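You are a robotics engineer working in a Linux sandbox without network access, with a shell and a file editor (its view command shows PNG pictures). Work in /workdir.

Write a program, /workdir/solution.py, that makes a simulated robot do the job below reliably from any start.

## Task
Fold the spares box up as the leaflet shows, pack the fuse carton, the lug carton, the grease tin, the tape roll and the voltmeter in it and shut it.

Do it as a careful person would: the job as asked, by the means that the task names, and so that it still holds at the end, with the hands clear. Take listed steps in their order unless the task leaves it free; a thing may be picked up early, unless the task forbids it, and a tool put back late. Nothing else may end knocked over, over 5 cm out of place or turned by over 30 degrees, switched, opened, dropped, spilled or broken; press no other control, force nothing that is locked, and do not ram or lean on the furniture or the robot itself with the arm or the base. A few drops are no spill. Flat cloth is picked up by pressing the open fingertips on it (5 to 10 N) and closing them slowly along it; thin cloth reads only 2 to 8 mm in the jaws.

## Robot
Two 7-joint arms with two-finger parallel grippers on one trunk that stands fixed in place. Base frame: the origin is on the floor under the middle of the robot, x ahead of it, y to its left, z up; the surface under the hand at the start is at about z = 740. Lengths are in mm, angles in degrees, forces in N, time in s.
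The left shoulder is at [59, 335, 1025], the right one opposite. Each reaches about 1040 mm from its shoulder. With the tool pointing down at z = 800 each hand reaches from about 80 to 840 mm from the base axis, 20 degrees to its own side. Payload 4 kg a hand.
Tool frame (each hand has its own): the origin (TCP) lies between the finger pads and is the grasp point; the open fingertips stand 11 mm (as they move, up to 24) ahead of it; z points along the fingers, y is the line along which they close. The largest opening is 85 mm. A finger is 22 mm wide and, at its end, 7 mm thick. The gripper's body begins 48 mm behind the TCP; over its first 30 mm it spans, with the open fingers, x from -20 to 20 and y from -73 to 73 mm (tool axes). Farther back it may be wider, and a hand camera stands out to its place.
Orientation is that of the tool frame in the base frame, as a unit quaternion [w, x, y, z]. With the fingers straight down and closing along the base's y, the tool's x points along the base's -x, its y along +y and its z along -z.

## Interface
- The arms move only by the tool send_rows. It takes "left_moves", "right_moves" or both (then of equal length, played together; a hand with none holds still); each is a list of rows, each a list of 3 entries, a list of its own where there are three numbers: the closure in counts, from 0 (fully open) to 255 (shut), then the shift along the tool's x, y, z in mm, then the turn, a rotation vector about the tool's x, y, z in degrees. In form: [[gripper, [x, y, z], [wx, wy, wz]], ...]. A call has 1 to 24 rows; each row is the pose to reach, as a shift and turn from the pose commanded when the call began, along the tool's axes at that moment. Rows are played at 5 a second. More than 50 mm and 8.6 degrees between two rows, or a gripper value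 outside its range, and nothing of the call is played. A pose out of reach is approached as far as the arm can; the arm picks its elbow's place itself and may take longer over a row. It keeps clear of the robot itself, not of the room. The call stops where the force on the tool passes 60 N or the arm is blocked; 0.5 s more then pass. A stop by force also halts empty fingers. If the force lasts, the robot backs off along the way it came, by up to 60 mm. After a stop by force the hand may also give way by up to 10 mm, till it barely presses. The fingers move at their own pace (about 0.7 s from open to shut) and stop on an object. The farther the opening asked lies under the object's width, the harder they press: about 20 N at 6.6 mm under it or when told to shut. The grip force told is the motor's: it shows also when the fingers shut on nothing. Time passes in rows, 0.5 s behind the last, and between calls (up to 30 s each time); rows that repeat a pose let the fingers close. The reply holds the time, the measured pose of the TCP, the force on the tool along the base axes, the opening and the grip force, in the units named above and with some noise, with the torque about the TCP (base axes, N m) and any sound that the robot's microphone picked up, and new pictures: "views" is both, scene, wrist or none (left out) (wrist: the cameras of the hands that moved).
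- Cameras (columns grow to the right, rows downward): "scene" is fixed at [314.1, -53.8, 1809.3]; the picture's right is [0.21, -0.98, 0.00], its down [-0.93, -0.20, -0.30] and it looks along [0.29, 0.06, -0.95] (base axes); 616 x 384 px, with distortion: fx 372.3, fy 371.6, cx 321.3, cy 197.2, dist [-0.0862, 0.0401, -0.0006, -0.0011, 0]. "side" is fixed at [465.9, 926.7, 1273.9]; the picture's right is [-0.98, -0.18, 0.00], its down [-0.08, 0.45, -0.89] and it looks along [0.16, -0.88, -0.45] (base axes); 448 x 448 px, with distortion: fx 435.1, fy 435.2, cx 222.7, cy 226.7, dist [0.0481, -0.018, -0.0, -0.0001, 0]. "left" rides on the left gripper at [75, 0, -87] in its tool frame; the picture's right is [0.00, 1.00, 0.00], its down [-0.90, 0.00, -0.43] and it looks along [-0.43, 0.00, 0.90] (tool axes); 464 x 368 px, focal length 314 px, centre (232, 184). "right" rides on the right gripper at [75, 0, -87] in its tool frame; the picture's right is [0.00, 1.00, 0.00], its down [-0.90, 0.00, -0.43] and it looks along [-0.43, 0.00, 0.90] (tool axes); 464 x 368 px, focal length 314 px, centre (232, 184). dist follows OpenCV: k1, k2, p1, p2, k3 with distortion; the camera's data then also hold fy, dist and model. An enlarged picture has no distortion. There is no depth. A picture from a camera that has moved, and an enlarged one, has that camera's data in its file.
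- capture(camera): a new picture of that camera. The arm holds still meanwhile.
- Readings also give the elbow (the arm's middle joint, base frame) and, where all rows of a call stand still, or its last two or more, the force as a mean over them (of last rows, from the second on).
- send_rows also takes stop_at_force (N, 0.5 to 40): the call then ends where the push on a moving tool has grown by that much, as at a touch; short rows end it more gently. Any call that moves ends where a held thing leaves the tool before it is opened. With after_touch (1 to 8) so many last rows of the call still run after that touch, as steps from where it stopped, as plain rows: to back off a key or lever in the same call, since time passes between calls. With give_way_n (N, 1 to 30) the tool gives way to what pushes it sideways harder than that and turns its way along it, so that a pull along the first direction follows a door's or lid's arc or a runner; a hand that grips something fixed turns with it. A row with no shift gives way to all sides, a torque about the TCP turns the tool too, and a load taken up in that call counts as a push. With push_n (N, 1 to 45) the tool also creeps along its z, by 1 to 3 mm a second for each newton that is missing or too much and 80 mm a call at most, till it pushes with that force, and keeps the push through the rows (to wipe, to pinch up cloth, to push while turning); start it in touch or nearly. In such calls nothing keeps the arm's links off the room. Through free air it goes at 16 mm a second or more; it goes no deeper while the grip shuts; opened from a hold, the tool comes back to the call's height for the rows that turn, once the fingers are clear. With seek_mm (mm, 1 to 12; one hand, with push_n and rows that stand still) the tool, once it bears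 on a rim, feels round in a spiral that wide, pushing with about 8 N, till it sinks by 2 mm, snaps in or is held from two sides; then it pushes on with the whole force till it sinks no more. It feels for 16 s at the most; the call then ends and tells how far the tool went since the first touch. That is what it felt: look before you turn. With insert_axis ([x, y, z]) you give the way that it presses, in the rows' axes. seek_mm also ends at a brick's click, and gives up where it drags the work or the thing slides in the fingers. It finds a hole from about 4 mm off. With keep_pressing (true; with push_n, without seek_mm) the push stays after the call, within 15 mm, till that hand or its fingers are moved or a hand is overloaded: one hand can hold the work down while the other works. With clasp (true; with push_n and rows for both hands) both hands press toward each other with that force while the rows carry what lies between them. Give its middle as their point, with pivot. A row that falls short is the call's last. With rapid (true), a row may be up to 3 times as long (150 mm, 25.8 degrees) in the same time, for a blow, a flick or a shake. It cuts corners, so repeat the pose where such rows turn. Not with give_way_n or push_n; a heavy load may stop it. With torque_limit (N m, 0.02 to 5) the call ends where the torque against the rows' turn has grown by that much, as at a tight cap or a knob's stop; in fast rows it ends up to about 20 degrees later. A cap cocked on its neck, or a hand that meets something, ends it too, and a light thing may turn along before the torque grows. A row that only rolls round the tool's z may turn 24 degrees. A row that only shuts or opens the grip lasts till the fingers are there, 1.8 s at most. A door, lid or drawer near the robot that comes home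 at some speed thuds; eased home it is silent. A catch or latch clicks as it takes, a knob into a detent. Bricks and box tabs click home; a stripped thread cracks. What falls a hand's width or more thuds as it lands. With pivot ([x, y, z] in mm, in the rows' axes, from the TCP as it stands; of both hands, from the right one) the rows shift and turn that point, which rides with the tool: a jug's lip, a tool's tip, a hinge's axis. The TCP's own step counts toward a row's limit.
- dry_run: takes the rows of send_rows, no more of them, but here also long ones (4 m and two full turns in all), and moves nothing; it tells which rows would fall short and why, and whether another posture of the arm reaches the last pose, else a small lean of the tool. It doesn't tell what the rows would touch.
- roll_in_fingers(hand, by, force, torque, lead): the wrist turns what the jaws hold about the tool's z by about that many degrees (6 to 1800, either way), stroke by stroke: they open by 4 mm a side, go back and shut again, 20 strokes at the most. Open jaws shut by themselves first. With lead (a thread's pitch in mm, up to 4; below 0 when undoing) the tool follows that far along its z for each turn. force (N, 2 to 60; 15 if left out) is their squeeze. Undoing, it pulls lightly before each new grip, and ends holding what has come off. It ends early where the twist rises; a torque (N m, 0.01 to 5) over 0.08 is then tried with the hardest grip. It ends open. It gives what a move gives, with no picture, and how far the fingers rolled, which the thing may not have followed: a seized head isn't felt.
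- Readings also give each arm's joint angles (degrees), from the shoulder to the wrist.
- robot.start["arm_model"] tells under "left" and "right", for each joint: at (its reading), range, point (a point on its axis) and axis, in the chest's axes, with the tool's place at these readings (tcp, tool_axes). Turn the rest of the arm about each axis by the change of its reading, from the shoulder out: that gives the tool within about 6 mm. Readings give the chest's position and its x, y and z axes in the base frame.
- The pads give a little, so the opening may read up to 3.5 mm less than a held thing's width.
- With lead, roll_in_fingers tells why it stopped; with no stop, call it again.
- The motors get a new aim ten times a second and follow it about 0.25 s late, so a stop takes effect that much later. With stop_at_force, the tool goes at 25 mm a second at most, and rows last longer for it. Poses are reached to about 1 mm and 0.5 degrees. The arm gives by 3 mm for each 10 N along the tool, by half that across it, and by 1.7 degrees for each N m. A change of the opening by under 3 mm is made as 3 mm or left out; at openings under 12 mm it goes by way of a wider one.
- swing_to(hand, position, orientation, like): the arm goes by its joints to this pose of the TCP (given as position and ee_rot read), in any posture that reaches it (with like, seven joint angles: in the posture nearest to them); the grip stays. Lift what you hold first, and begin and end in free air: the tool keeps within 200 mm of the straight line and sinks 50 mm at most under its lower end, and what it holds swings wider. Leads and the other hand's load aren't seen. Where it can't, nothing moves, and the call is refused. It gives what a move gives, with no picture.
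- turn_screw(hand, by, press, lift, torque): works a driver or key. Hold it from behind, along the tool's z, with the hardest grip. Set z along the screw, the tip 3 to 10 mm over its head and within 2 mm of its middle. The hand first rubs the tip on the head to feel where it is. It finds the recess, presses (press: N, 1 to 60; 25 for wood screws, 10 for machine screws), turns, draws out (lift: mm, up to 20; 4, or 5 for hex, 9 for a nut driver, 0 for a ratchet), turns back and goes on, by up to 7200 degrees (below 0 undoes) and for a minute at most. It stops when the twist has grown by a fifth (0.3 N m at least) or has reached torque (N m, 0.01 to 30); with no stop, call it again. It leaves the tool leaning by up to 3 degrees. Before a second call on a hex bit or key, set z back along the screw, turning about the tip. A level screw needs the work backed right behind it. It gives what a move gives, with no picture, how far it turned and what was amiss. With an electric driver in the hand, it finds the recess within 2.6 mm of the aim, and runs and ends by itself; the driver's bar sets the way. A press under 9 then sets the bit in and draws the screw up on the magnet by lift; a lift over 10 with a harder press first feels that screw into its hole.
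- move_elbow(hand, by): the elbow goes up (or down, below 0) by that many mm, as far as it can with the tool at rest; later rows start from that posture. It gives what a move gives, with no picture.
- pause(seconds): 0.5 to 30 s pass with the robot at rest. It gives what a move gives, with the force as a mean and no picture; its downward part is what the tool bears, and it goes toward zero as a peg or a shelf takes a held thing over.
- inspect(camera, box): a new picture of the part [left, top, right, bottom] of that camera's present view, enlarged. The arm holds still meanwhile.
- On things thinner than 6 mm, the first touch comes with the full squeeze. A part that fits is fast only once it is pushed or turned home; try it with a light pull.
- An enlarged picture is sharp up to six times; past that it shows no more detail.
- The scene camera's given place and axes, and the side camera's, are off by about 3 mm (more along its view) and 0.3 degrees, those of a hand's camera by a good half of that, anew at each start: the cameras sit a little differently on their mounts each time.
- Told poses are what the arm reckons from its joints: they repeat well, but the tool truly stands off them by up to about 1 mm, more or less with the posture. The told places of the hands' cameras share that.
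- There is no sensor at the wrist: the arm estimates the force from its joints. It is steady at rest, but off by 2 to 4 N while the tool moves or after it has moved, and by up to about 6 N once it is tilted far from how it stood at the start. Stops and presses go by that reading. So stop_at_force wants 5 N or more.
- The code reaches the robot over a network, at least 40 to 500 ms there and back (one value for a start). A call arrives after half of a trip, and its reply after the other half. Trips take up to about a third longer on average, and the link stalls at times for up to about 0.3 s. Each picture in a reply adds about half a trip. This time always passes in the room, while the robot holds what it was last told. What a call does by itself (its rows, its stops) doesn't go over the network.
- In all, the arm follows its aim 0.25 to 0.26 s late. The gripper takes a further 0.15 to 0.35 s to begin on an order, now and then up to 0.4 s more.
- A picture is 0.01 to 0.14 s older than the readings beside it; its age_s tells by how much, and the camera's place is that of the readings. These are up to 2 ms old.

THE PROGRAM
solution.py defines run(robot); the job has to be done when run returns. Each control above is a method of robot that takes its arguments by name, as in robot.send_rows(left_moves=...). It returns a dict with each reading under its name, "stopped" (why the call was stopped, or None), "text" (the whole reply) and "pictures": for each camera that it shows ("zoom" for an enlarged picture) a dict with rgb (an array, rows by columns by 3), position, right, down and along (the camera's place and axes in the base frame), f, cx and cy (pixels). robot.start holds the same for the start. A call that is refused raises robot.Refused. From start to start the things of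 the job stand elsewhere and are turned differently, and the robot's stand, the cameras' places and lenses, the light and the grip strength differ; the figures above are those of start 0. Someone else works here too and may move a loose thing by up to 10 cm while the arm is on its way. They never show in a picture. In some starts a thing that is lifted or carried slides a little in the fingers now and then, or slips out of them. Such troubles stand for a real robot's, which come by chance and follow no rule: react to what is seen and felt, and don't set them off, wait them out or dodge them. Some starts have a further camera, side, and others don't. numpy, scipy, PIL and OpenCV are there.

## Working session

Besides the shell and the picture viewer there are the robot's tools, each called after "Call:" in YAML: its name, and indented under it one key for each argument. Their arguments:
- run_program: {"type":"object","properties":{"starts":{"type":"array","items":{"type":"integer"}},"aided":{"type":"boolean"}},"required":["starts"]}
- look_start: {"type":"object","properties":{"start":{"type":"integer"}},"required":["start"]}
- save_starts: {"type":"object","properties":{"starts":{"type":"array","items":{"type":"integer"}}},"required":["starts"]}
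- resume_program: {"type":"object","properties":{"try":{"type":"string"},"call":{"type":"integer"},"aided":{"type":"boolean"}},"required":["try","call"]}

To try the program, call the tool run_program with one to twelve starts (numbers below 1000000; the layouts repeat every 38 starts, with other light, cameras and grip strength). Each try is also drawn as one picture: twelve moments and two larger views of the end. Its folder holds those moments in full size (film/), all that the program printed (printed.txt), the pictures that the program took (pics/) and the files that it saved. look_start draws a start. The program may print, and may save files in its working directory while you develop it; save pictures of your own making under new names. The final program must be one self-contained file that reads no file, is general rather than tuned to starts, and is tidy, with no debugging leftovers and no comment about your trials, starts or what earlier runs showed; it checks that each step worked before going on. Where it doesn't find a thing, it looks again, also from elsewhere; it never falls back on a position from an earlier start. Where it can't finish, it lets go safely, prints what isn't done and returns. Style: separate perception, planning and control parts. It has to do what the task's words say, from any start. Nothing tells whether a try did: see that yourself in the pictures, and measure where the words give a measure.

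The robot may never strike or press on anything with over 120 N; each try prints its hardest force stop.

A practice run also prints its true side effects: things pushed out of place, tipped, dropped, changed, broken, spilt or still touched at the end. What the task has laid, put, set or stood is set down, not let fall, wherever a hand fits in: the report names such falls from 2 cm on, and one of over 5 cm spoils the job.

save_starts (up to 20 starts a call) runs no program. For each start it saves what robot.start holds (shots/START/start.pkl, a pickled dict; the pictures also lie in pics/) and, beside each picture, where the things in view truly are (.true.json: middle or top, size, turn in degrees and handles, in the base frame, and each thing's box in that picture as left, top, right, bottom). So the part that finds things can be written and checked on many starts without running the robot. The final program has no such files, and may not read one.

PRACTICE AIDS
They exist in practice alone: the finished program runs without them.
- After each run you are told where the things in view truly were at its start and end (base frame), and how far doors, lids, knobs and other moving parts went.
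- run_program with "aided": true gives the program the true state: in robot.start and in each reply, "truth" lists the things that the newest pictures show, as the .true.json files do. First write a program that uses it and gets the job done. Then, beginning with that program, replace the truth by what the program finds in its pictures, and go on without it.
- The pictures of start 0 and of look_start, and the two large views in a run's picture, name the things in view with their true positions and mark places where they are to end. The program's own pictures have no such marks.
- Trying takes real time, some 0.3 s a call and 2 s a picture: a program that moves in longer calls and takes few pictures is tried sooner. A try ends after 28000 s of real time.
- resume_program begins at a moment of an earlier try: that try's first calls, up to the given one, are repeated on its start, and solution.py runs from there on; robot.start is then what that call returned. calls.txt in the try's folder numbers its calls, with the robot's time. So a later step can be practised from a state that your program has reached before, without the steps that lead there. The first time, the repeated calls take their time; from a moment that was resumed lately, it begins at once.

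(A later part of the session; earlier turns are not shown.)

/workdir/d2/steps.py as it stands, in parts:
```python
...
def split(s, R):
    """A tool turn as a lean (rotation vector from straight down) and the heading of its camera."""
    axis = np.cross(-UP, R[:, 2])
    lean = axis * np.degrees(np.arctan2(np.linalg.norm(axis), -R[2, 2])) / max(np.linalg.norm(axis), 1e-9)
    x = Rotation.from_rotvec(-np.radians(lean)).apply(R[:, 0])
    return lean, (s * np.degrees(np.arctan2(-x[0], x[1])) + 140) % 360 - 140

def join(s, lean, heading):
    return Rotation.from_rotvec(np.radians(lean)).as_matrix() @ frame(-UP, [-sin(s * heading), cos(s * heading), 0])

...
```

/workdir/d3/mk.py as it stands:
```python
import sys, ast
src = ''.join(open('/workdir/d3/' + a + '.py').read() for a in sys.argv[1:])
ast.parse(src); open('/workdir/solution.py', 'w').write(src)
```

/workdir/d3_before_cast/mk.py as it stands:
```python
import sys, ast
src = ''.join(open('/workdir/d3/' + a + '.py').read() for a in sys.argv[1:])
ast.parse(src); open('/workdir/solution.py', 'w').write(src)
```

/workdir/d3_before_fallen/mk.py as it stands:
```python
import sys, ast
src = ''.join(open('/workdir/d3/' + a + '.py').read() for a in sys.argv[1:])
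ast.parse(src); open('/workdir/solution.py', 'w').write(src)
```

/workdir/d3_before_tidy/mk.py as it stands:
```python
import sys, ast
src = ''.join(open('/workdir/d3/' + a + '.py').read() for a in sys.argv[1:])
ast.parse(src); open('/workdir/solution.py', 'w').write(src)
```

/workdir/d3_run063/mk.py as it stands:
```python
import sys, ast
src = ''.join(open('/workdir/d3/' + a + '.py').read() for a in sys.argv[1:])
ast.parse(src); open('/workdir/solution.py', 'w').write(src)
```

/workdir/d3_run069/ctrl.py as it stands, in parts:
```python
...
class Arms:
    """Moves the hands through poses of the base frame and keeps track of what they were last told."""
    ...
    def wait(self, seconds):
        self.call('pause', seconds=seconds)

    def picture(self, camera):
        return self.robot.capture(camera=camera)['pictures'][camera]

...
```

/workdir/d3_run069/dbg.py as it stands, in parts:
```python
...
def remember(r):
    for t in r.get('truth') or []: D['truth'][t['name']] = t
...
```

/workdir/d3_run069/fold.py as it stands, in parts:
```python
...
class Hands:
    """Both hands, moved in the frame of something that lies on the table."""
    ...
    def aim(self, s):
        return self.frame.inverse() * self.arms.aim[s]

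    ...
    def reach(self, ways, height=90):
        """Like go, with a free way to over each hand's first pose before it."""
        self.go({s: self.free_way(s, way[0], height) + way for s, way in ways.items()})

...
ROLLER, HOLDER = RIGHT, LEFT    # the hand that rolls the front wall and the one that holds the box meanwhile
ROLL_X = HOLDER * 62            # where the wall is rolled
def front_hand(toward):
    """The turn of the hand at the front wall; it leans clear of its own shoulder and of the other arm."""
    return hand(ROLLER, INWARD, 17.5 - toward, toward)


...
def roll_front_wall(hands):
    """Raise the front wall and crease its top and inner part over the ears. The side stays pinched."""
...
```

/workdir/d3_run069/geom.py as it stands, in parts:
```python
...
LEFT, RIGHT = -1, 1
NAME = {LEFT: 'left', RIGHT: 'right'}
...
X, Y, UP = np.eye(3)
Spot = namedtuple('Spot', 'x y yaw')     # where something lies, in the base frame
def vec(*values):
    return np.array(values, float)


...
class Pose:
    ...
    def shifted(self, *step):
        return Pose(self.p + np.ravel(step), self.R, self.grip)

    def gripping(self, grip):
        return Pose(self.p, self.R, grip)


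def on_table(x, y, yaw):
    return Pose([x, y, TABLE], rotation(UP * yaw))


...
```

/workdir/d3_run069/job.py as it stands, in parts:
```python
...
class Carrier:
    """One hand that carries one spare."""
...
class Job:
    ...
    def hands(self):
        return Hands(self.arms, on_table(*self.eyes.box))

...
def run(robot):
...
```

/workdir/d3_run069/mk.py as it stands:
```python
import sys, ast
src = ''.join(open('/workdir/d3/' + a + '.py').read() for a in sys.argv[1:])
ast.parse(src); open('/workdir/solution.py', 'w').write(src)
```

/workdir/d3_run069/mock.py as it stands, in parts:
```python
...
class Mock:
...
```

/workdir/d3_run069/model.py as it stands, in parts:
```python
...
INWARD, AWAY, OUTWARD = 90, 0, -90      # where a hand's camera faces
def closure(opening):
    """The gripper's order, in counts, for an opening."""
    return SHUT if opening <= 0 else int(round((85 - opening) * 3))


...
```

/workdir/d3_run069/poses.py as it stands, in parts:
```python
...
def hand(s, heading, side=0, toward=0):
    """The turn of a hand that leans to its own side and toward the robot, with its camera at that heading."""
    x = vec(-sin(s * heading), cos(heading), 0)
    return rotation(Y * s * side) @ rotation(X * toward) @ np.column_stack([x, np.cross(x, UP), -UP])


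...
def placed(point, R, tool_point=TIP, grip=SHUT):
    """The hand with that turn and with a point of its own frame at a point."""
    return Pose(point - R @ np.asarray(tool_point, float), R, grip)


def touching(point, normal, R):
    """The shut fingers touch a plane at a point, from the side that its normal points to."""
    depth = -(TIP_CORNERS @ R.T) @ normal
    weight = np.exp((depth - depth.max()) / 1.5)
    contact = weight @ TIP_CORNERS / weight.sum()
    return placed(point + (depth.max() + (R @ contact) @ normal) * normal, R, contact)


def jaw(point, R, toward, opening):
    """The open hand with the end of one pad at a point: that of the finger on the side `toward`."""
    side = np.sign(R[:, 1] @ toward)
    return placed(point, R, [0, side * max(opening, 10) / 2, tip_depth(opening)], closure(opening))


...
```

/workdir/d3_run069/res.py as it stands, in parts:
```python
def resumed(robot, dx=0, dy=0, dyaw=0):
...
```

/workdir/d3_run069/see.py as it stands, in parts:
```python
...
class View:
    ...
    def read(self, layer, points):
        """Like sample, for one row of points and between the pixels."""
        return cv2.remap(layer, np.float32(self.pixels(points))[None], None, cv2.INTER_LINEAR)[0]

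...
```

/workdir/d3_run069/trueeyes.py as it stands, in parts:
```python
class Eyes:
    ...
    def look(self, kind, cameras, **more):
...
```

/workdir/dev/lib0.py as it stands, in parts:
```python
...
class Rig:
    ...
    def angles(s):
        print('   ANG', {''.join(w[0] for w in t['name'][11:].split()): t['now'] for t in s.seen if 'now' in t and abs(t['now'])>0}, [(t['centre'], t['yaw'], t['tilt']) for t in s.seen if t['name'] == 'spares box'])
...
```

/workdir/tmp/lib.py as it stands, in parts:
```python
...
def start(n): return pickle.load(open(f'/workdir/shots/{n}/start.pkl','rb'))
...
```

```bash
cd /workdir; cat tmp/ends.py | head -30; python tmp/ends.py 069; awk '{printf "%s:%s:%s ", $1, $2, substr($4,1,2)}' runs/069_start165/calls.txt | cut -c900-; ls runs/069_start165/pics | tail -24 | tr '\n' ' '
```

```text
import sys, glob, cv2, numpy as np
sys.path.insert(0, '/workdir/tmp'); from show import sheet
ims = []
for d in sorted(glob.glob(f'/workdir/runs/{sys.argv[1]}_start*')):
    f = sorted(glob.glob(d + '/pics/*left.png'))[-1]; im = cv2.resize(cv2.imread(f)[:290], None, fx=0.72, fy=0.72)
    cv2.putText(im, d.split('start')[1], (4, 16), 0, 0.5, (0, 255, 255), 1); ims.append(im)
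    seq = ''.join({'send_rows': 's', 'capture': 'c', 'swing_to': 'w', 'pause': 'p'}.get(l.split()[3], '?') for l in open(d + '/calls.txt'))
    seq = seq.replace('scsscssssscssssc', '[K]').replace('scsscsssscssssc', '[K]')
    print(d[-3:], seq)
cv2.imwrite('/workdir/tmp/a.png', sheet(ims))
152 swscccs[K]swcccssscccsccsccsssssccssssccsspssspssccsspssspssccsspssspssccwwssssspsssssssssccwsssssspssssccssspssccssspssccs[K]s[K]s[K]s[K]s[K]sccccwwssssccssssspsscc
153 sscccssscccsccsccsssssccssssccsspssspssccsspssspssccsspssspssccwwssssspssssssssccwsssssspssssccssspssccssspssccs[K]s[K]s[K]s[K]s[K]sccccwssssccssssspsscc
154 swscccsscsscsssssscccs[K]scccs[K]swcccs[K]swcccssscccsccsccsssssccssssccsspssspssccsspssspssccsspssspssccwwssssspsssssssccwsssssspssssccssspssccssspssccs[K]sscsscssssssccs[K]s[K]s[K]s[K]sccccwwssssccssssspsscc
159 swscccs[K]swcccssscccsccsccsssssccssssccsspssspssccsspssspssccsspssspssccwwssssspssssssssccwwsssssspssssccssspssccssspssccs[K]s[K]s[K]s[K]s[K]sccccwwssssccssssspsscc
161 sscccs[K]scccs[K]scccssswcccssscccsccsccsssssccssssccsspssspssccsspssspssccsspssspssccwwssssspsssssssccwsssssspssssccssspssccssspssccs[K]s[K]s[K]s[K]s[K]sccccwwssssccssssspsscc
162 swscccssscccsccsccsssssccssssccsspssspssccsspssspssccsspssspssccwwssssspssssssssccwsssssspssssccssspssccssspssccs[K]s[K]s[K]s[K]s[K]sccccwwssssccssssspsscc
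165 swwscccs[K]scccssscccssscccsccsccsssssccssssccsspssspssccsspssspssccsspssspssccwwssssspssssssssssccwwssssspssssssssccwwssssssssssccwwsssssssssccwwssssssssssccsss
167 sscccsscsscsscccs[K]scccs[K]scccssscccsccsccsssssccssssccsspssspssccsspssspssccsspssspssccwwssssspssssssssccwsssssspssssccssspssccssspssccs[K]s[K]s[K]s[K]s[K]sccccwwssssccssssspsscc
174 swscccssscccsccsccsssssccssssccsspssspssccsspssspssccsspssspssccwwssssspsssssssccwwsssssspssssccssspssccssspssccs[K]s[K]s[K]sscssccs[K]s[K]sccccwwssssccssssspsscc
177 swscccs[K]swcccs[K]scccssscccsccsccsssssccssssccsspssspssccsspssspssccsspssspssccwwssssspssssssssccwsssssspssssccssspssccssspssccs[K]s[K]s[K]s[K]s[K]sccccwwssssccssssspsscc
179 swwscccs[K]scccs[K]scccssscccsccsccsssssccssssccsspssspssccsspssspssccsspssspssccwwssssspssssssssccwsssssssssccwwsssssspssssccssspssccssspssccs[K]s[K]s[K]s[K]s[K]sccccwwssssccssssspsscc
185 swscccs[K]scccs[K]swcccssscccssscccssswcccsccsccsssssccssssccsspssspssccsspssspssccsspssspssccwwssssspssssssssccwwsssssspssssccssspssccssspssccs[K]s[K]s[K]s[K]s[K]sccccwwssssccssssspsscc
:180.6:ca 82:184.5:se 83:188.1:se 84:192.3:pa 85:194.1:se 86:196.7:se 87:200.2:se 88:204.4:pa 89:206.1:se 90:209.8:se 91:210.0:ca 92:210.4:ca 93:212.7:sw 94:215.3:sw 95:220.5:se 96:221.9:se 97:225.1:se 98:230.7:se 99:232.4:se 100:235.2:pa 101:237.3:se 102:241.8:se 103:247.3:se 104:250.5:se 105:254.4:se 106:256.1:se 107:257.1:se 108:259.2:se 109:262.4:se 110:266.8:se 111:267.0:ca 112:267.4:ca 113:270.0:sw 114:271.7:sw 115:276.1:se 116:277.6:se 117:280.7:se 118:286.2:se 119:287.9:se 120:290.7:pa 121:293.6:se 122:297.3:se 123:301.3:se 124:304.1:se 125:308.8:se 126:313.0:se 127:314.4:se 128:319.8:se 129:320.0:ca 130:320.4:ca 131:322.1:sw 132:323.1:sw 133:327.6:se 134:329.1:se 135:330.2:se 136:333.9:se 137:337.1:se 138:340.7:se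 139:345.0:se 140:349.1:se 141:350.6:se 142:355.3:se 143:355.6:ca 144:356.1:ca 145:357.8:sw 146:358.9:sw 147:363.3:se 148:364.8:se 149:365.9:se 150:369.7:se 151:375.3:se 152:380.2:se 153:384.4:se 154:385.8:se 155:390.6:se 156:390.8:ca 157:391.1:ca 158:392.8:sw 159:393.9:sw 160:398.3:se 161:399.8:se 162:400.9:se 163:404.6:se 164:408.5:se 165:411.2:se 166:415.9:se 167:420.1:se 168:421.6:se 169:426.2:se 170:426.4:ca 171:426.8:ca 172:428.3:se 173:429.3:se 174:430.2:se 
115_left.json 115_left.png 116_right.json 116_right.png 140_left.json 140_left.png 141_right.json 141_right.png 161_left.json 161_left.png 162_right.json 162_right.png 177_left.json 177_left.png 178_right.json 178_right.png 191_left.json 191_left.png 192_right.json 192_right.png 207_left.json 207_left.png 208_right.json 208_right.png 
```

View /workdir/runs/069_start165/film.png

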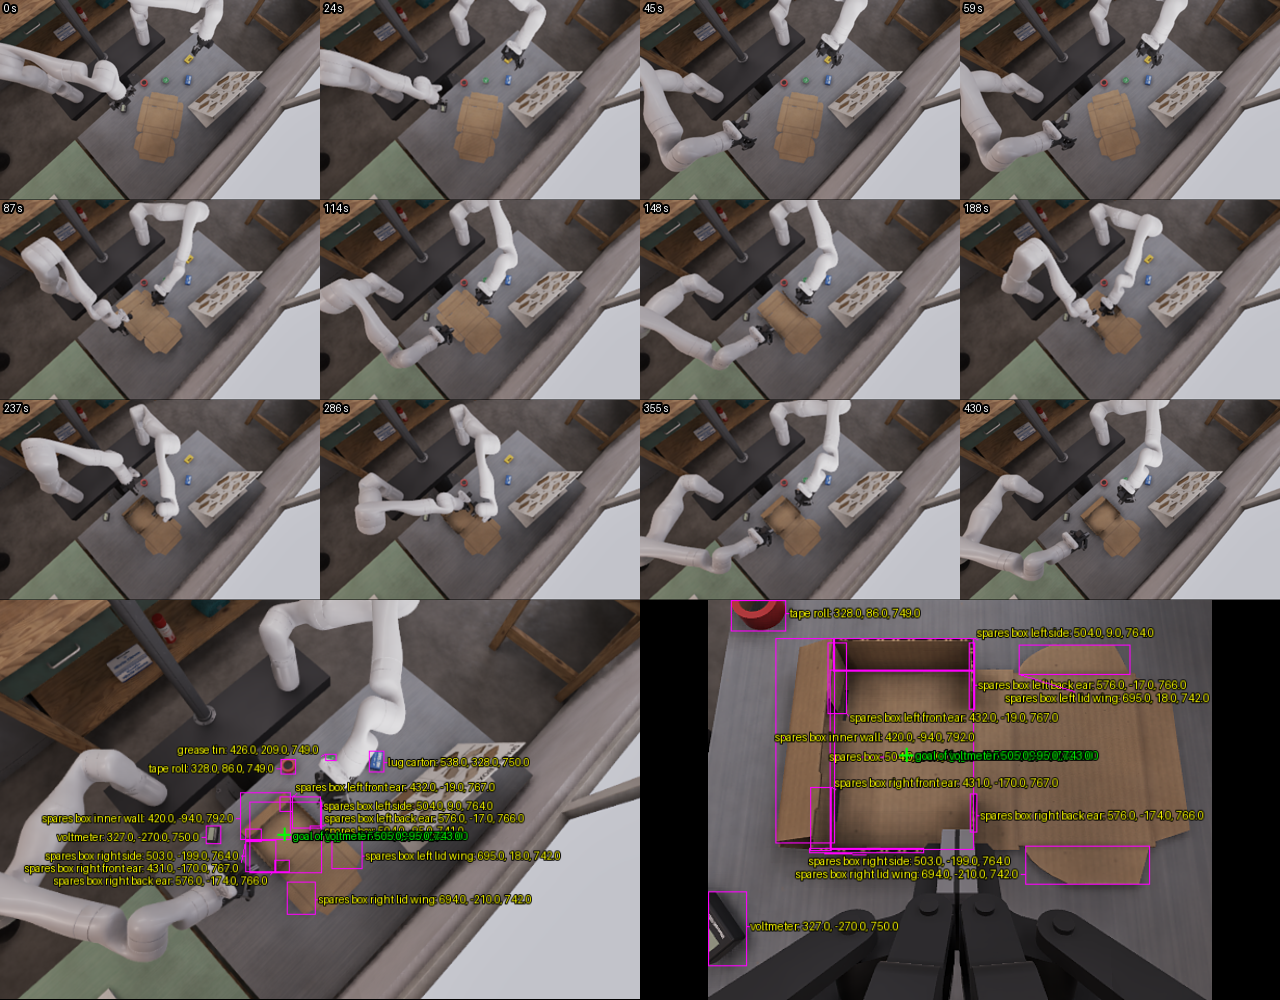

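```bash
cd /workdir; python - <<'E'
import sys, cv2; sys.path.insert(0, 'tmp'); from show import sheet
ims = []
for n in ('115_left', '116_right', '140_left', '141_right', '161_left', '162_right'):
    im = cv2.imread(f'runs/069_start165/pics/{n}.png')[:300]; cv2.putText(im, n, (4, 16), 0, 0.5, (0, 255, 255), 1); ims.append(im)
import numpy as np
cv2.imwrite('tmp/a.png', np.vstack([np.hstack(ims[0::2]), np.hstack(ims[1::2])]))
E
ls runs/069_start165/pics | grep png | tr '\n' ' '
```

```text
000_left.png 000_right.png 000_scene.png 000_side.png 007_left.png 008_right.png 009_scene.png 013_right.png 016_right.png 024_right.png 030_right.png 032_left.png 033_right.png 034_scene.png 040_left.png 041_right.png 042_scene.png 047_left.png 048_right.png 049_scene.png 051_left.png 052_right.png 055_left.png 056_right.png 064_left.png 065_right.png 073_left.png 074_right.png 088_left.png 089_right.png 102_left.png 103_right.png 115_left.png 116_right.png 140_left.png 141_right.png 161_left.png 162_right.png 177_left.png 178_right.png 191_left.png 192_right.png 207_left.png 208_right.png 
```

View /workdir/tmp/a.png

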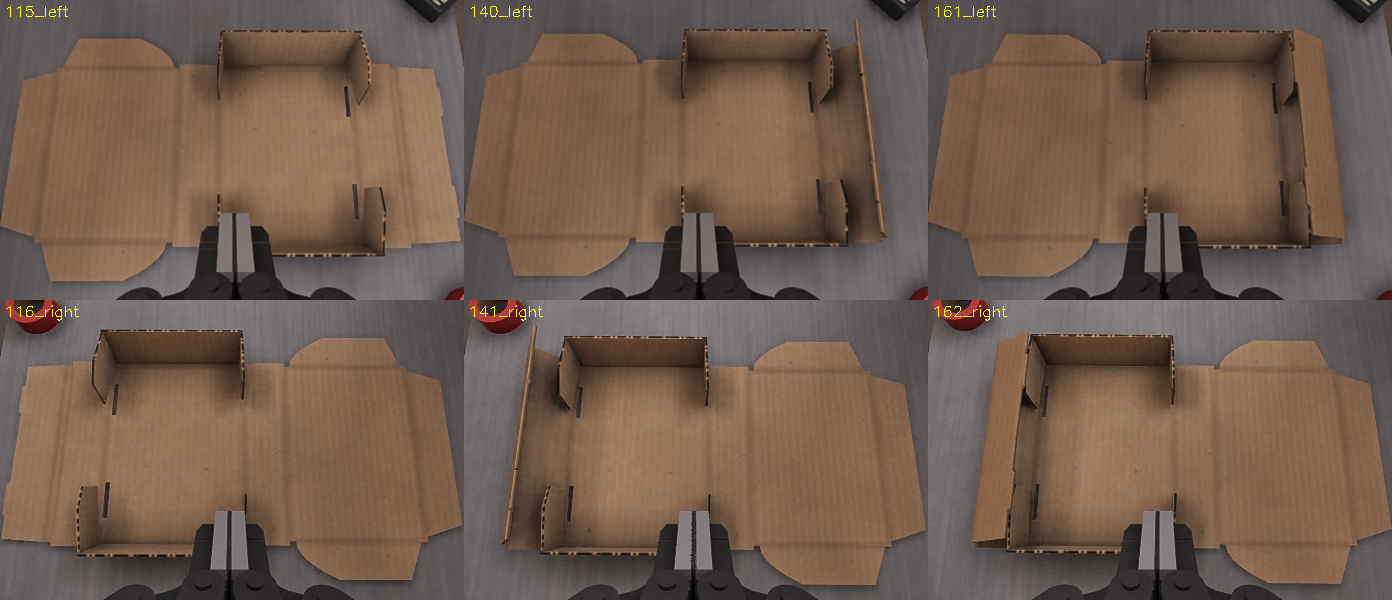

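```bash
cd /workdir; ls -t tmp/*.py | head -12; cat runs/069_start165/pics/115_left.json; sed -n '/^class Eyes/,$p' d3/see.py
```

```text
tmp/solution_run069.py
tmp/fw.py
tmp/mc.py
tmp/stands.py
tmp/solution_run063.py
tmp/pc.py
tmp/ends.py
tmp/reg.py
tmp/w4.py
tmp/w3.py
tmp/w2.py
tmp/w1.py
{"position": [558.5, 30.2, 1064.0], "right": [-1.0, -0.0051, 0.0019], "down": [-0.0054, 0.9761, -0.2173], "along": [-0.0008, -0.2173, -0.9762], "f": 314.2, "cx": 232.0, "cy": 184.0, "age_s": 0.05}class Eyes:
    """What is known of the things on the table, kept up to date from the cameras."""

    def __init__(self, arms):
        self.arms, self.mounts, self.casts = arms, {s: np.zeros(3) for s in NAME}, dict.fromkeys(NAME)
        self.box, self.angles, self.spares, self.stand = None, {}, {}, None
        self.fallen = set()     # the spares that may lie any way up

    def view(self, s):
        return View(self.arms.picture(NAME[s]), self.arms.opening(s), self.mounts[s], cast=self.casts[s])

    def floor(self, spot):
        """The height at which a spare stands at that spot."""
        return CARD if self.box and within(self.box, spot) else 0

    def plausible(self, spot):
        """Whether a spare could lie at that spot: on the table, and not in the leaflet's drawings."""
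        return 170 < spot.x < 950 and abs(spot.y) < 650 and from_stand(self.stand, vec(spot.x, spot.y, TABLE)) > 0

    def find_spare(self, view, name, floor=0):
        """How sure the view is of a spare that stands at that height, from 0 to 1, and its spot."""
        fits = list(fits_by_face(view, floor) if name == 'voltmeter' else fits_by_colour(view, name, floor))
        if name in self.fallen and name in UNDERSIDES:
            fits += fits_by_underside(view, name, floor)
        return max(((quality * (0.6 + 0.4 * view.sample(view.clear, spare_solid(name, spot, floor)).mean()), spot)
                    for quality, spot in fits if self.plausible(spot)), default=(0, Spot(0, 0, 0)))

    def survey(self, pictures=None):
        """Look over the whole table for the stand, the spares and, while it is flat, the blank."""
        pictures = pictures or {camera: self.arms.picture(camera) for camera in ('left', 'right', 'scene')}
        close = [View(pictures[NAME[s]], self.arms.opening(s), self.mounts[s]) for s in NAME]
        self.casts = {s: view.cast for s, view in zip(NAME, close)}
        views = close + [View(pictures['scene'], hidden=[self.arms.measured(s).at(HAND) for s in NAME])]
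        if not self.angles:
            self.box = find_blank(views, close)
        if self.box and not self.stand:
            self.stand = find_stand(views, box_solids(self.box, self.angles))
        for name in SPARES:
            sightings = [(quality + 0.1 * (view in close), spot) for view in views
                         for quality, spot in [self.find_spare(view, name)] if quality > 0.55]
            if sightings:
                self.spares[name] = max(sightings)[1]

    def calibrate(self):
        """Correct the places of the hands' cameras; the shut fingers have to show against the flat blank."""
        self.mounts = {s: mount_error(View(self.arms.picture(NAME[s]), cast=self.casts[s])) for s in NAME}

    def look_at_box(self, *guesses):
        """Measure the box's spot and the creases that the guesses name; tells whether it is seen well."""
        views = [self.view(s) for s in NAME]
        for seek in (fit_box, find_box):
            fits = [seek(views, self.box, {**self.angles, **guess}, list(guess)) for guess in guesses]
            spot, angles, quality = max(fits, key=lambda fit: fit[2])
            if quality > 0.42:
                self.box, self.angles = spot, angles
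                return True
        return False

    def look_at_spare(self, s, name, floor):
        """The spot of a spare as one hand sees it from close by; what isn't seen is forgotten."""
        quality, spot = self.find_spare(self.view(s), name, floor)
        self.spares.pop(name, None)
        if quality > 0.3:
            self.spares[name] = spot
        return self.spares.get(name)

    def look_into_box(self):
        """The spares that lie in the box."""
        views = [self.view(s) for s in NAME]
        sightings = {name: max(self.find_spare(view, name, CARD) for view in views) for name in SPARES}
        return [name for name, (quality, spot) in sightings.items() if quality > 0.3 and within(self.box, spot, 15)]
```

```bash
cd /workdir; cat > tmp/replay.py <<'E'
"""replay.py run_start: the program on the mock with the saved pictures of a try; prints each look."""
import sys, json, glob, os, cv2; sys.path.insert(0, '/workdir/d3')
from mock import *
d = f'/workdir/runs/{sys.argv[1]}'; DIR = sys.argv[2] if len(sys.argv) > 2 else 'd3'
exec(''.join(open(f'/workdir/{DIR}/{n}.py').read() for n in ('geom', 'model', 'see', 'poses', 'plan', 'ctrl', 'fold', 'job')))
def load(f): return dict(json.load(open(f[:-4] + '.json')), rgb=cv2.imread(f)[..., ::-1].copy())
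F = sorted(glob.glob(d + '/pics/*.png'))
m = Mock(int(d.split('start')[1]) % 38)
m.start['pictures'] = {f.split('_')[-1][:-4]: load(f) for f in F if '/000_' in f}
Q = [f for f in F if '/000_' not in f]
def capture(camera):
    if not Q: sys.exit()
    f = Q.pop(0); assert camera in f.split('/')[-1], (camera, f); m.last = f.split('/')[-1]
    return dict(pictures={camera: load(f)})
m.capture = capture
Carrier.holds = lambda s: True
Arms.force = lambda a, s: vec(0, 0, 20)
for n in ('look_at_box', 'calibrate'):
    def w(n=n, f=getattr(Eyes, n)):
        def g(e, *a):
            r = f(e, *a); print(m.last, n, r, np.round(e.box, 2), {''.join(x[0] for x in k.split()): round(v) for k, v in e.angles.items()} if a else e.mounts); return r
        setattr(Eyes, n, g)
    w()
run(m)
E
python tmp/replay.py 069_start165 2>&1 | tail -14
```

```text
052_right.png calibrate None [495.5 -80.5 270.3] {-1: array([-1.125, -0.5  ,  0.   ]), 1: array([0.75, 0.75, 0.  ])}
056_right.png look_at_box True [497.  -80.5 270.3] {'ls': 2, 'rs': 2}
065_right.png look_at_box True [497.   -80.75 270.2 ] {'ls': 20, 'rs': 2}
074_right.png look_at_box True [497.25 -79.75 270.2 ] {'ls': 20, 'rs': 19}
089_right.png look_at_box True [497.75 -79.5  270.3 ] {'ls': 85, 'rs': 84, 'lfe': -12, 'lbe': -14, 'rfe': -13, 'rbe': -14}
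103_right.png look_at_box True [498.5  -79.25 270.3 ] {'ls': 80, 'rs': 84, 'lfe': 85, 'lbe': 90, 'rfe': -13, 'rbe': -14}
116_right.png look_at_box True [498.5 -80.  270.2] {'ls': 80, 'rs': 77, 'lfe': 85, 'lbe': 90, 'rfe': 88, 'rbe': 86}
141_right.png look_at_box True [498.   -83.75 270.  ] {'ls': 86, 'rs': 84, 'lfe': 85, 'lbe': 90, 'rfe': 88, 'rbe': 86, 'fw': 29, 'wt': 47, 'iw': 98}
162_right.png look_at_box True [500.   -87.75 269.9 ] {'ls': 83, 'rs': 86, 'lfe': 85, 'lbe': 90, 'rfe': 88, 'rbe': 86, 'fw': 49, 'wt': 28, 'iw': 74}
178_right.png look_at_box True [501.75 -90.   270.  ] {'ls': 85, 'rs': 84, 'lfe': 85, 'lbe': 90, 'rfe': 88, 'rbe': 86, 'fw': 48, 'wt': 38, 'iw': 66}
192_right.png look_at_box True [503.25 -92.25 270.  ] {'ls': 84, 'rs': 85, 'lfe': 85, 'lbe': 90, 'rfe': 88, 'rbe': 86, 'fw': 46, 'wt': 33, 'iw': 74}
208_right.png look_at_box True [504.75 -95.75 269.9 ] {'ls': 84, 'rs': 85, 'lfe': 85, 'lbe': 90, 'rfe': 88, 'rbe': 86, 'fw': 48, 'wt': 32, 'iw': 73}
Stopped: the front wall is not locked. Not done: lock the front wall, fold the flap and the wings, pack the spares, shut the lid
```

```bash
cd /workdir; cat > d3/r2.py <<'E'

def run(robot):
    job = resumed(robot); arms = job.arms; e = job.eyes
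    print('true', e.box)
    F = on_table(498.5, -79.25, 270.3)
    aims = {s: F * placed(vec(s * 100, 60, 190), hand(s, INWARD, 38)) for s in NAME}
    print([np.round(aims[s].p - arms.aim[s].p, 1) for s in NAME]); arms.aim = aims
    e.box = Spot(498.5, -80, 270.2)
    go = Hands.go
    def slow(h, ways, step=48):
        n = max(map(len, ways.values()))
        if n < 9 or len(set(map(len, ways.values()))) > 1: return go(h, ways, step)
        for k in range(0, n, 3): go(h, {s: w[k:k + 3] for s, w in ways.items()}, step)
    Hands.go = slow
    roll_front_wall(job.hands)
E
python d3/mk.py geom model see poses plan ctrl fold job dbg dbg2 res r2
```

```text
(no output)
```

Call:
resume_program:
  try: "069_start165"
  call: 94
  aided: true

```text
start 165: the program ran to its end; ended at 246 s after 21 calls; force stops 0; side effects: spares left side is still touched; picture: runs/070_start165/film.png
truly, at the start (base frame, mm): spares box middle [589.0, -6.0, 741.0], turned -145.0 degrees; fuse carton middle [425.0, 455.0, 749.0], turned -85.0 degrees; spares box inside top [590.0, -7.0, 743.0], turned -145.0 degrees; lug carton middle [538.0, 328.0, 750.0], turned -56.0 degrees; grease tin middle [426.0, 209.0, 749.0], turned -67.0 degrees; tape roll middle [328.0, 86.0, 749.0], turned 4.0 degrees; voltmeter middle [366.0, -142.0, 750.0], turned 131.0 degrees; spares box right side middle [487.0, -76.0, 741.0], turned to 0.0 degrees (shut 90.0, open 0.0); leaflet middle [785.0, 381.0, 873.0], turned -95.0 degrees; spares box right back ear middle [542.0, -155.0, 741.0], turned to 0.0 degrees (shut 90.0, open 0.0); spares box right front ear middle [431.0, 6.0, 741.0], turned to -0.0 degrees (shut 90.0, open 0.0); spares box front wall middle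 [534.0, 74.0, 741.0], turned to -0.0 degrees (shut 90.0, open 0.0); spares box back wall middle [644.0, -85.0, 741.0], turned to -0.0 degrees (shut 90.0, open 0.0); spares box right lid wing middle [604.0, -228.0, 741.0], turned to 0.0 degrees (shut 90.0, open 0.0); spares box wall top middle [519.0, 95.0, 741.0], turned to -0.0 degrees (shut 90.0, open 0.0); spares box inner wall middle [505.0, 116.0, 741.0], turned to 0.0 degrees (shut 90.0, open 0.0)
truly, at the end (base frame, mm): spares box middle [501.0, -82.0, 741.0], turned -90.0 degrees; fuse carton middle [425.0, 455.0, 749.0], turned -85.0 degrees; spares box inside top [503.0, -82.0, 743.0], turned -90.0 degrees; lug carton middle [538.0, 328.0, 750.0], turned -56.0 degrees; grease tin middle [426.0, 209.0, 749.0], turned -67.0 degrees; tape roll middle [328.0, 86.0, 749.0], turned 4.0 degrees; voltmeter middle [327.0, -270.0, 750.0], turned 131.0 degrees; spares box left side middle [500.0, 20.0, 764.0], turned to 90.0 degrees (shut 90.0, open 0.0); spares box left back ear middle [572.0, -5.0, 764.0], turned to 88.3 degrees (shut 90.0, open 0.0); spares box inner wall middle [413.0, -82.0, 801.0], turned to 23.3 degrees (shut 90.0, open 0.0); spares box wall top middle [399.0, -82.0, 780.0], turned to 50.7 degrees (shut 90.0, open 0.0); spares box left front ear middle [428.0, -9.0, 764.0], turned to 87.3 degrees (shut 90.0, open 0.0); spares box back wall middle [598.0, -81.0, 742.0], turned to 0.2 degrees (shut 90.0, open 0.0); spares box front wall middle [413.0, -82.0, 759.0], turned to 51.4 degrees (shut 90.0, open 0.0); spares box left lid wing middle [691.0, 34.0, 742.0], turned to 1.3 degrees (shut 90.0, open 0.0); spares box right front ear middle [430.0, -157.0, 767.0], turned to 87.8 degrees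 (shut 90.0, open 0.0)
truly, parts that move: spares box right side turns from 90 (shut) to 0 (open) degrees: 0 at the start, -0.2 to 146.9 on the way, 77.6 at the end; spares box right back ear turns from 90 (shut) to 0 (open) degrees: 0 at the start, -28.6 to 151.1 on the way, 86.8 at the end; spares box right front ear turns from 90 (shut) to 0 (open) degrees: -0 at the start, -28.6 to 152.8 on the way, 87.8 at the end; spares box front wall turns from 90 (shut) to 0 (open) degrees: -0 at the start, -0 to 91.4 on the way, 51.4 at the end; spares box back wall turns from 90 (shut) to 0 (open) degrees: -0 at the start, -0.2 to 6.1 on the way, 0.2 at the end; spares box right lid wing turns from 90 (shut) to 0 (open) degrees: 0 at the start, 0 to 1.5 on the way, 1.3 at the end; spares box wall top turns from 90 (shut) to 0 (open) degrees: -0 at the start, -0 to 93.3 on the way, 50.7 at the end; spares box inner wall turns from 90 (shut) to 0 (open) degrees: 0 at the start, 0 to 46.7 on the way, 23.3 at the end
true Spot(x=497.0, y=-80.0, yaw=-90.0)
[array([-0.6,  0.9,  0.1]), array([-0.3,  0.2, -0.4])]
```

```bash
cd /workdir; cat > tmp/lg.sh <<'E'
sed 's/ j[-0-9,]* E[-0-9,]*//g; s/ [lr]be=[-0-9]*//g; s/; the commanded.*one//; s/send_ //' $(ls -d /workdir/runs/$1*)/log.txt | cut -c1-${2:-190}
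E
sh tmp/lg.sh 070
```

```text
> roll_front_wall
#4 221s L(-102,32,10) F(3,1,1) op50 R(-52,-183,9) F(3,1,0) ls=80 lfe=87 B497,-80,741/-90/0 
#5 222s L(-103,33,9) F(2,2,0) op3 R(-54,-183,9) F(3,1,0) ls=90 lfe=87 B497,-82,742/-90/0 
#6 224s L(-101,33,42) F(0,1,-2) op3 R(-55,-183,9) F(3,1,0) ls=82 lfe=87 B497,-83,760/-90/8 
#7 225s L(-101,32,52) F(2,1,-1) op3 R(-55,-173,9) F(2,1,1) ls=79 lfe=87 rfe=88 B498,-84,765/-90/11 
#8 226s L(-102,33,25) F(3,6,2) op3 R(-56,-163,8) F(2,-3,-0) ls=86 iw=6 wt=6 fw=10 lfe=87 rfe=88 B502,-81,750/-89/4 
#9 228s L(-102,32,9) F(-1,0,22) op3 R(-57,-157,9) F(1,-2,-1) ls=90 iw=8 wt=9 lfe=87 fw=16 rfe=88 B502,-82,741/-89/0 
#10 229s L(-102,32,9) F(-2,1,22) op3 R(-69,-153,28) F(4,-2,-2) ls=91 iw=7 wt=8 lfe=87 fw=26 rfe=88 B501,-81,744/-90/1 
#11 230s L(-102,32,9) F(-2,1,23) op3 R(-68,-130,54) F(3,-1,-3) ls=90 iw=7 lfe=87 wt=8 fw=48 rfe=88 B501,-81,742/-90/0 
#12 232s L(-102,32,9) F(-2,2,23) op3 R(-62,-98,69) F(2,0,1) ls=90 iw=6 lfe=89 wt=7 fw=74 rfe=88 B501,-81,741/-90/0 
#13 233s L(-102,32,9) F(-1,1,22) op3 R(-57,-79,80) F(3,-1,-0) ls=90 iw=4 lfe=90 wt=5 fw=88 rfe=89 B501,-81,741/-90/0 
#14 235s L(-102,32,9) F(-2,1,23) op3 R(-63,-57,75) F(3,-5,1) ls=90 iw=12 lfe=109 wt=25 fw=91 rfe=95 B501,-81,741/-90/0 
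#15 236s L(-102,32,9) F(-2,1,22) op3 R(-73,-39,62) F(2,-3,5) ls=90 lfe=109 iw=16 wt=58 fw=91 rfe=99 B501,-81,741/-90/0 
#16 237s L(-102,32,9) F(-2,2,22) op3 R(-74,-35,52) F(1,-4,7) ls=90 lfe=105 iw=30 wt=62 fw=91 rfe=99 B501,-81,741/-90/0 
#17 239s L(-102,32,9) F(-2,1,22) op3 R(-75,-31,39) F(-0,-1,5) ls=90 lfe=96 iw=47 wt=66 fw=91 rfe=96 B501,-81,741/-90/0 
#18 240s L(-103,32,9) F(-2,1,22) op3 R(-75,-30,26) F(-1,1,3) ls=90 lfe=92 iw=46 wt=82 fw=91 rfe=94 B501,-82,741/-90/0 
#19 241s L(-103,32,9) F(-2,1,22) op3 R(-75,-33,20) F(-0,2,3) ls=90 lfe=90 iw=46 wt=91 fw=90 rfe=92 B501,-82,741/-90/0 
#20 244s pause L(-103,32,9) F(-1,1,22) op3 R(-75,-34,20) F(-0,1,2) ls=90 lfe=90 iw=44 wt=93 fw=89 rfe=91 B501,-82,741/-90/0 
#21 246s L(-103,32,9) F(-1,1,22) op3 R(-64,-113,95) F(2,1,-0) ls=90 iw=23 wt=51 lfe=87 fw=51 rfe=88 B501,-82,741/-90/0 
```

```bash
cd /workdir; ls runs | tail -3; cat > d3/r3.py <<'E'

def run(robot):
    arms = Arms(robot); remember(robot.start)
    for c in ('left', 'right', 'scene'): arms.picture(c)
    arms.wait(0.5)
    print(robot.start['text'][-300:])
    print(ang(list(D['truth'].values())))
E
python d3/mk.py geom model see poses plan ctrl fold job dbg dbg2 r3
```

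```text
069_start179
069_start185
070_start165
```

Call:
resume_program:
  try: "069_start165"
  call: 99
  aided: true

```text
start 165: the program ran to its end; ended at 235 s after 4 calls; force stops 0; side effects: spares inner is still touched; spares left side is still touched; picture: runs/071_start165/film.png
truly, at the start (base frame, mm): spares box middle [589.0, -6.0, 741.0], turned -145.0 degrees; fuse carton middle [425.0, 455.0, 749.0], turned -85.0 degrees; spares box inside top [590.0, -7.0, 743.0], turned -145.0 degrees; lug carton middle [538.0, 328.0, 750.0], turned -56.0 degrees; grease tin middle [426.0, 209.0, 749.0], turned -67.0 degrees; tape roll middle [328.0, 86.0, 749.0], turned 4.0 degrees; voltmeter middle [366.0, -142.0, 750.0], turned 131.0 degrees; spares box right side middle [487.0, -76.0, 741.0], turned to 0.0 degrees (shut 90.0, open 0.0); leaflet middle [785.0, 381.0, 873.0], turned -95.0 degrees; spares box right back ear middle [542.0, -155.0, 741.0], turned to 0.0 degrees (shut 90.0, open 0.0); spares box right front ear middle [431.0, 6.0, 741.0], turned to -0.0 degrees (shut 90.0, open 0.0); spares box front wall middle [534.0, 74.0, 741.0], turned to -0.0 degrees (shut 90.0, open 0.0); spares box back wall middle [644.0, -85.0, 741.0], turned to -0.0 degrees (shut 90.0, open 0.0); spares box right lid wing middle [604.0, -228.0, 741.0], turned to 0.0 degrees (shut 90.0, open 0.0); spares box wall top middle [519.0, 95.0, 741.0], turned to -0.0 degrees (shut 90.0, open 0.0); spares box inner wall middle [505.0, 116.0, 741.0], turned to 0.0 degrees (shut 90.0, open 0.0)
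truly, at the end (base frame, mm): spares box middle [501.0, -81.0, 741.0], turned -89.0 degrees; fuse carton middle [425.0, 455.0, 749.0], turned -85.0 degrees; spares box inside top [503.0, -81.0, 743.0], turned -89.0 degrees; lug carton middle [538.0, 328.0, 750.0], turned -56.0 degrees; grease tin middle [426.0, 209.0, 749.0], turned -67.0 degrees; tape roll middle [328.0, 86.0, 749.0], turned 4.0 degrees; voltmeter middle [327.0, -270.0, 750.0], turned 131.0 degrees; spares box left side middle [500.0, 20.0, 764.0], turned to 90.0 degrees (shut 90.0, open 0.0); spares box left back ear middle [572.0, -5.0, 764.0], turned to 88.3 degrees (shut 90.0, open 0.0); spares box left front ear middle [429.0, -9.0, 764.0], turned to 89.6 degrees (shut 90.0, open 0.0); spares box inner wall middle [448.0, -82.0, 771.0], turned to 48.9 degrees (shut 90.0, open 0.0); spares box wall top middle [430.0, -82.0, 787.0], turned to 88.4 degrees (shut 90.0, open 0.0); spares box front wall middle [427.0, -82.0, 764.0], turned to 89.3 degrees (shut 90.0, open 0.0); spares box back wall middle [598.0, -80.0, 741.0], turned to 0.2 degrees (shut 90.0, open 0.0); spares box right front ear middle [432.0, -155.0, 765.0], turned to 91.6 degrees (shut 90.0, open 0.0); spares box left lid wing middle [691.0, 34.0, 742.0], turned to 1.3 degrees (shut 90.0, open 0.0)
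truly, parts that move: spares box right side turns from 90 (shut) to 0 (open) degrees: 0 at the start, 0 to 77.6 on the way, 77.6 at the end; spares box right back ear turns from 90 (shut) to 0 (open) degrees: 0 at the start, 0 to 86.8 on the way, 86.8 at the end; spares box right front ear turns from 90 (shut) to 0 (open) degrees: -0 at the start, -0 to 96.2 on the way, 91.6 at the end; spares box front wall turns from 90 (shut) to 0 (open) degrees: -0 at the start, -0 to 90.8 on the way, 89.3 at the end; spares box back wall turns from 90 (shut) to 0 (open) degrees: -0 at the start, -0 to 0.2 on the way, 0.2 at the end; spares box right lid wing turns from 90 (shut) to 0 (open) degrees: 0 at the start, 0 to 1.3 on the way, 1.3 at the end; spares box wall top turns from 90 (shut) to 0 (open) degrees: -0 at the start, -0 to 88.4 on the way, 88.4 at the end; spares box inner wall turns from 90 (shut) to 0 (open) degrees: 0 at the start, 0 to 51.1 on the way, 48.9 at the end
t_finger_force: 34.4
right_joint angles: [0.6, 52.8, -45.8, 101.4, 39.4, 32.2, 27.4]
right_elbow: [393.0, -334.2, 1282.9]
right joints allow a turn about the tool's z of: [290.0, -170.0]
chest position: [-0.4, 0.1, 1024.8]
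chest axes: [[1.0, 0.0, 0.0004], [0.0, 1.0, -0.0001], [-0.0004, 0.0001, 1.0]]
ls=90 lbe=88 lfe=90 iw=49 wt=88 fw=89 rfe=92 B501,-81,741/-89/0
```

```bash
cd /workdir; sh tmp/lg.sh 071; ls runs/071*/pics runs/071*/film
```

```text
#4 235s pause L(-101,34,10) F(0,2,23) op3 R(-74,-32,20) F(-1,1,3) ls=90 lfe=90 iw=49 wt=88 fw=89 rfe=92 B501,-81,741/-89/0 
runs/071_start165/film:
00_213s.png
01_213s.png
02_225s.png
03_225s.png
04_225s.png
05_225s.png
06_233s.png
07_233s.png
08_233s.png
09_233s.png
10_235s.png
11_235s.png

runs/071_start165/pics:
132_left.json
132_left.png
133_right.json
133_right.png
134_scene.json
134_scene.png
```

```bash
cd /workdir; cat > d3/r2.py <<'E'

def run(robot):
    job = resumed(robot); arms = job.arms; e = job.eyes
    print('true', e.box)
    e.box = Spot(498.5, -80, 270.2); hands = job.hands
    def at(y, z, lean, opening=42):
        return jaw(vec(ROLL_X, y, z + abs(2.5 - lean / 7)), front_hand(lean), -Y, opening)
    arms.aim[RIGHT] = hands.frame * at(-75.3, 6, 0)
    arms.wait(0.5)
    squeeze = [at(-75.5, z, 0, opening) for opening, z in ((36, 6), (30, 6), (24, 7), (18, 8), (12, 8), (2, 8))]
    for pose in squeeze: hands.go({RIGHT: [pose] * 4})
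    for c in ('left', 'right', 'scene'): arms.picture(c)
E
python d3/mk.py geom model see poses plan ctrl fold job dbg dbg2 res r2
```

```text
(no output)
```

Call:
resume_program:
  try: "069_start165"
  call: 102
  aided: true

```text
start 165: the program ran to its end; ended at 254 s after 13 calls; force stops 0; side effects: spares front is still touched; spares roll is still touched; spares inner is still touched; spares left side is still touched; picture: runs/072_start165/film.png
truly, at the start (base frame, mm): spares box middle [589.0, -6.0, 741.0], turned -145.0 degrees; fuse carton middle [425.0, 455.0, 749.0], turned -85.0 degrees; spares box inside top [590.0, -7.0, 743.0], turned -145.0 degrees; lug carton middle [538.0, 328.0, 750.0], turned -56.0 degrees; grease tin middle [426.0, 209.0, 749.0], turned -67.0 degrees; tape roll middle [328.0, 86.0, 749.0], turned 4.0 degrees; voltmeter middle [366.0, -142.0, 750.0], turned 131.0 degrees; spares box right side middle [487.0, -76.0, 741.0], turned to 0.0 degrees (shut 90.0, open 0.0); leaflet middle [785.0, 381.0, 873.0], turned -95.0 degrees; spares box right back ear middle [542.0, -155.0, 741.0], turned to 0.0 degrees (shut 90.0, open 0.0); spares box right front ear middle [431.0, 6.0, 741.0], turned to -0.0 degrees (shut 90.0, open 0.0); spares box front wall middle [534.0, 74.0, 741.0], turned to -0.0 degrees (shut 90.0, open 0.0); spares box back wall middle [644.0, -85.0, 741.0], turned to -0.0 degrees (shut 90.0, open 0.0); spares box right lid wing middle [604.0, -228.0, 741.0], turned to 0.0 degrees (shut 90.0, open 0.0); spares box wall top middle [519.0, 95.0, 741.0], turned to -0.0 degrees (shut 90.0, open 0.0); spares box inner wall middle [505.0, 116.0, 741.0], turned to 0.0 degrees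 (shut 90.0, open 0.0)
truly, at the end (base frame, mm): spares box middle [495.0, -83.0, 743.0], turned -90.0 degrees; fuse carton middle [425.0, 455.0, 749.0], turned -85.0 degrees; spares box inside top [497.0, -83.0, 745.0], turned -90.0 degrees; lug carton middle [538.0, 328.0, 750.0], turned -56.0 degrees; grease tin middle [426.0, 209.0, 749.0], turned -67.0 degrees; tape roll middle [328.0, 86.0, 749.0], turned 4.0 degrees; voltmeter middle [327.0, -270.0, 750.0], turned 131.0 degrees; spares box left front ear middle [425.0, -10.0, 766.0], turned to 89.0 degrees (shut 90.0, open 0.0); spares box left side middle [496.0, 18.0, 765.0], turned to 90.5 degrees (shut 90.0, open 0.0); spares box left back ear middle [567.0, -7.0, 764.0], turned to 88.2 degrees (shut 90.0, open 0.0); spares box inner wall middle [433.0, -83.0, 789.0], turned to 108.6 degrees (shut 90.0, open 0.0); spares box front wall middle [416.0, -83.0, 766.0], turned to 77.2 degrees (shut 90.0, open 0.0); spares box wall top middle [412.0, -82.0, 792.0], turned to 9.7 degrees (shut 90.0, open 0.0); spares box back wall middle [592.0, -84.0, 743.0], turned to 0.8 degrees (shut 90.0, open 0.0); spares box right front ear middle [424.0, -157.0, 769.0], turned to 88.0 degrees (shut 90.0, open 0.0); spares box left lid wing middle [687.0, 30.0, 742.0], turned to 1.2 degrees (shut 90.0, open 0.0)
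truly, parts that move: spares box right side turns from 90 (shut) to 0 (open) degrees: 0 at the start, 0 to 89 on the way, 85.5 at the end; spares box right back ear turns from 90 (shut) to 0 (open) degrees: 0 at the start, 0 to 0 on the way, 0 at the end; spares box right front ear turns from 90 (shut) to 0 (open) degrees: -0 at the start, -0 to 88.2 on the way, 88 at the end; spares box front wall turns from 90 (shut) to 0 (open) degrees: -0 at the start, -0 to 90.2 on the way, 77.2 at the end; spares box back wall turns from 90 (shut) to 0 (open) degrees: -0 at the start, -0 to 0.8 on the way, 0.8 at the end; spares box right lid wing turns from 90 (shut) to 0 (open) degrees: 0 at the start, 0 to 0 on the way, 0 at the end; spares box wall top turns from 90 (shut) to 0 (open) degrees: -0 at the start, -0 to 88.7 on the way, 9.7 at the end; spares box inner wall turns from 90 (shut) to 0 (open) degrees: 0 at the start, 0 to 108.6 on the way, 108.6 at the end
true Spot(x=501.0, y=-82.0, yaw=-89.0)
```

```bash
cd /workdir; sh tmp/lg.sh 072; ls runs/072*/pics
```

```text
#4 244s pause L(-102,35,10) F(0,2,23) op3 R(-64,-58,7) F(1,-5,0) op48 lfe=89 ls=90 iw=98 fw=81 wt=18 rfe=88 B501,-82,742/-89/0 
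#5 246s L(-103,33,10) F(0,2,23) op3 R(-64,-60,7) F(2,1,-1) op47 lfe=89 ls=90 iw=106 fw=81 wt=10 rfe=88 B501,-82,742/-90/0 
#6 247s L(-102,33,10) F(0,1,24) op3 R(-63,-61,7) F(0,5,-2) op47 lfe=89 ls=90 iw=106 fw=80 wt=10 rfe=88 B501,-81,742/-90/0 
#7 249s L(-102,33,10) F(-0,-1,23) op3 R(-63,-60,7) F(-1,7,-4) op47 lfe=89 ls=90 iw=107 fw=80 wt=10 rfe=88 B499,-82,742/-90/1 
#8 250s L(-103,34,10) F(0,-2,24) op3 R(-64,-60,8) F(-1,10,-7) op47 lfe=89 ls=90 iw=107 fw=79 wt=10 rfe=88 B497,-83,743/-90/1 
#9 252s L(-102,34,11) F(0,-3,25) op3 R(-64,-61,9) F(-1,11,-6) op47 lfe=89 ls=90 iw=108 fw=78 wt=10 rfe=88 B496,-83,743/-90/1 
#10 253s L(-102,34,11) F(0,-4,25) op3 R(-64,-61,9) F(-0,11,-6) op46 lfe=89 ls=90 iw=108 fw=78 wt=10 rfe=88 B495,-83,743/-90/1 
136_left.json
136_left.png
137_right.json
137_right.png
138_scene.json
138_scene.png
146_left.json
146_left.png
147_right.json
147_right.png
148_scene.json
148_scene.png
```

```bash
cd /workdir; cat > d3/r2.py <<'E'

def run(robot):
    job = resumed(robot); arms = job.arms; e = job.eyes
    print('true', e.box)
    e.box = Spot(498, -83.75, 270.0); hands = job.hands
    def at(y, z, lean, opening=42):
        return jaw(vec(ROLL_X, y, z + abs(2.5 - lean / 7)), front_hand(lean), -Y, opening)
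    arms.aim[RIGHT] = hands.frame * at(-75.3, 6, 0)
    arms.wait(0.5)
    squeeze = [at(-75.5, z, 0, opening) for opening, z in ((36, 6), (30, 6), (24, 7), (18, 8), (12, 8), (2, 8))]
    for pose in squeeze: hands.go({RIGHT: [pose] * 4})
    for depth in (4, 6, 8, 10, 4): hands.go({RIGHT: [squeeze[-1].shifted(0, 0, -depth)] * 2})
    for opening in (13, 45): hands.go({RIGHT: [squeeze[-1].shifted(0, 0, -4).gripping(closure(opening))] * 5})
    hands.reach({ROLLER: [touching(vec(0, -70, 56), UP, front_hand(0))]}, 75)
    for z in (48, 42, 36, 31, 60): hands.go({ROLLER: [touching(vec(0, -70, z), UP, front_hand(0))]})
E
python d3/mk.py geom model see poses plan ctrl fold job dbg dbg2 res r2
```

```text
(no output)
```

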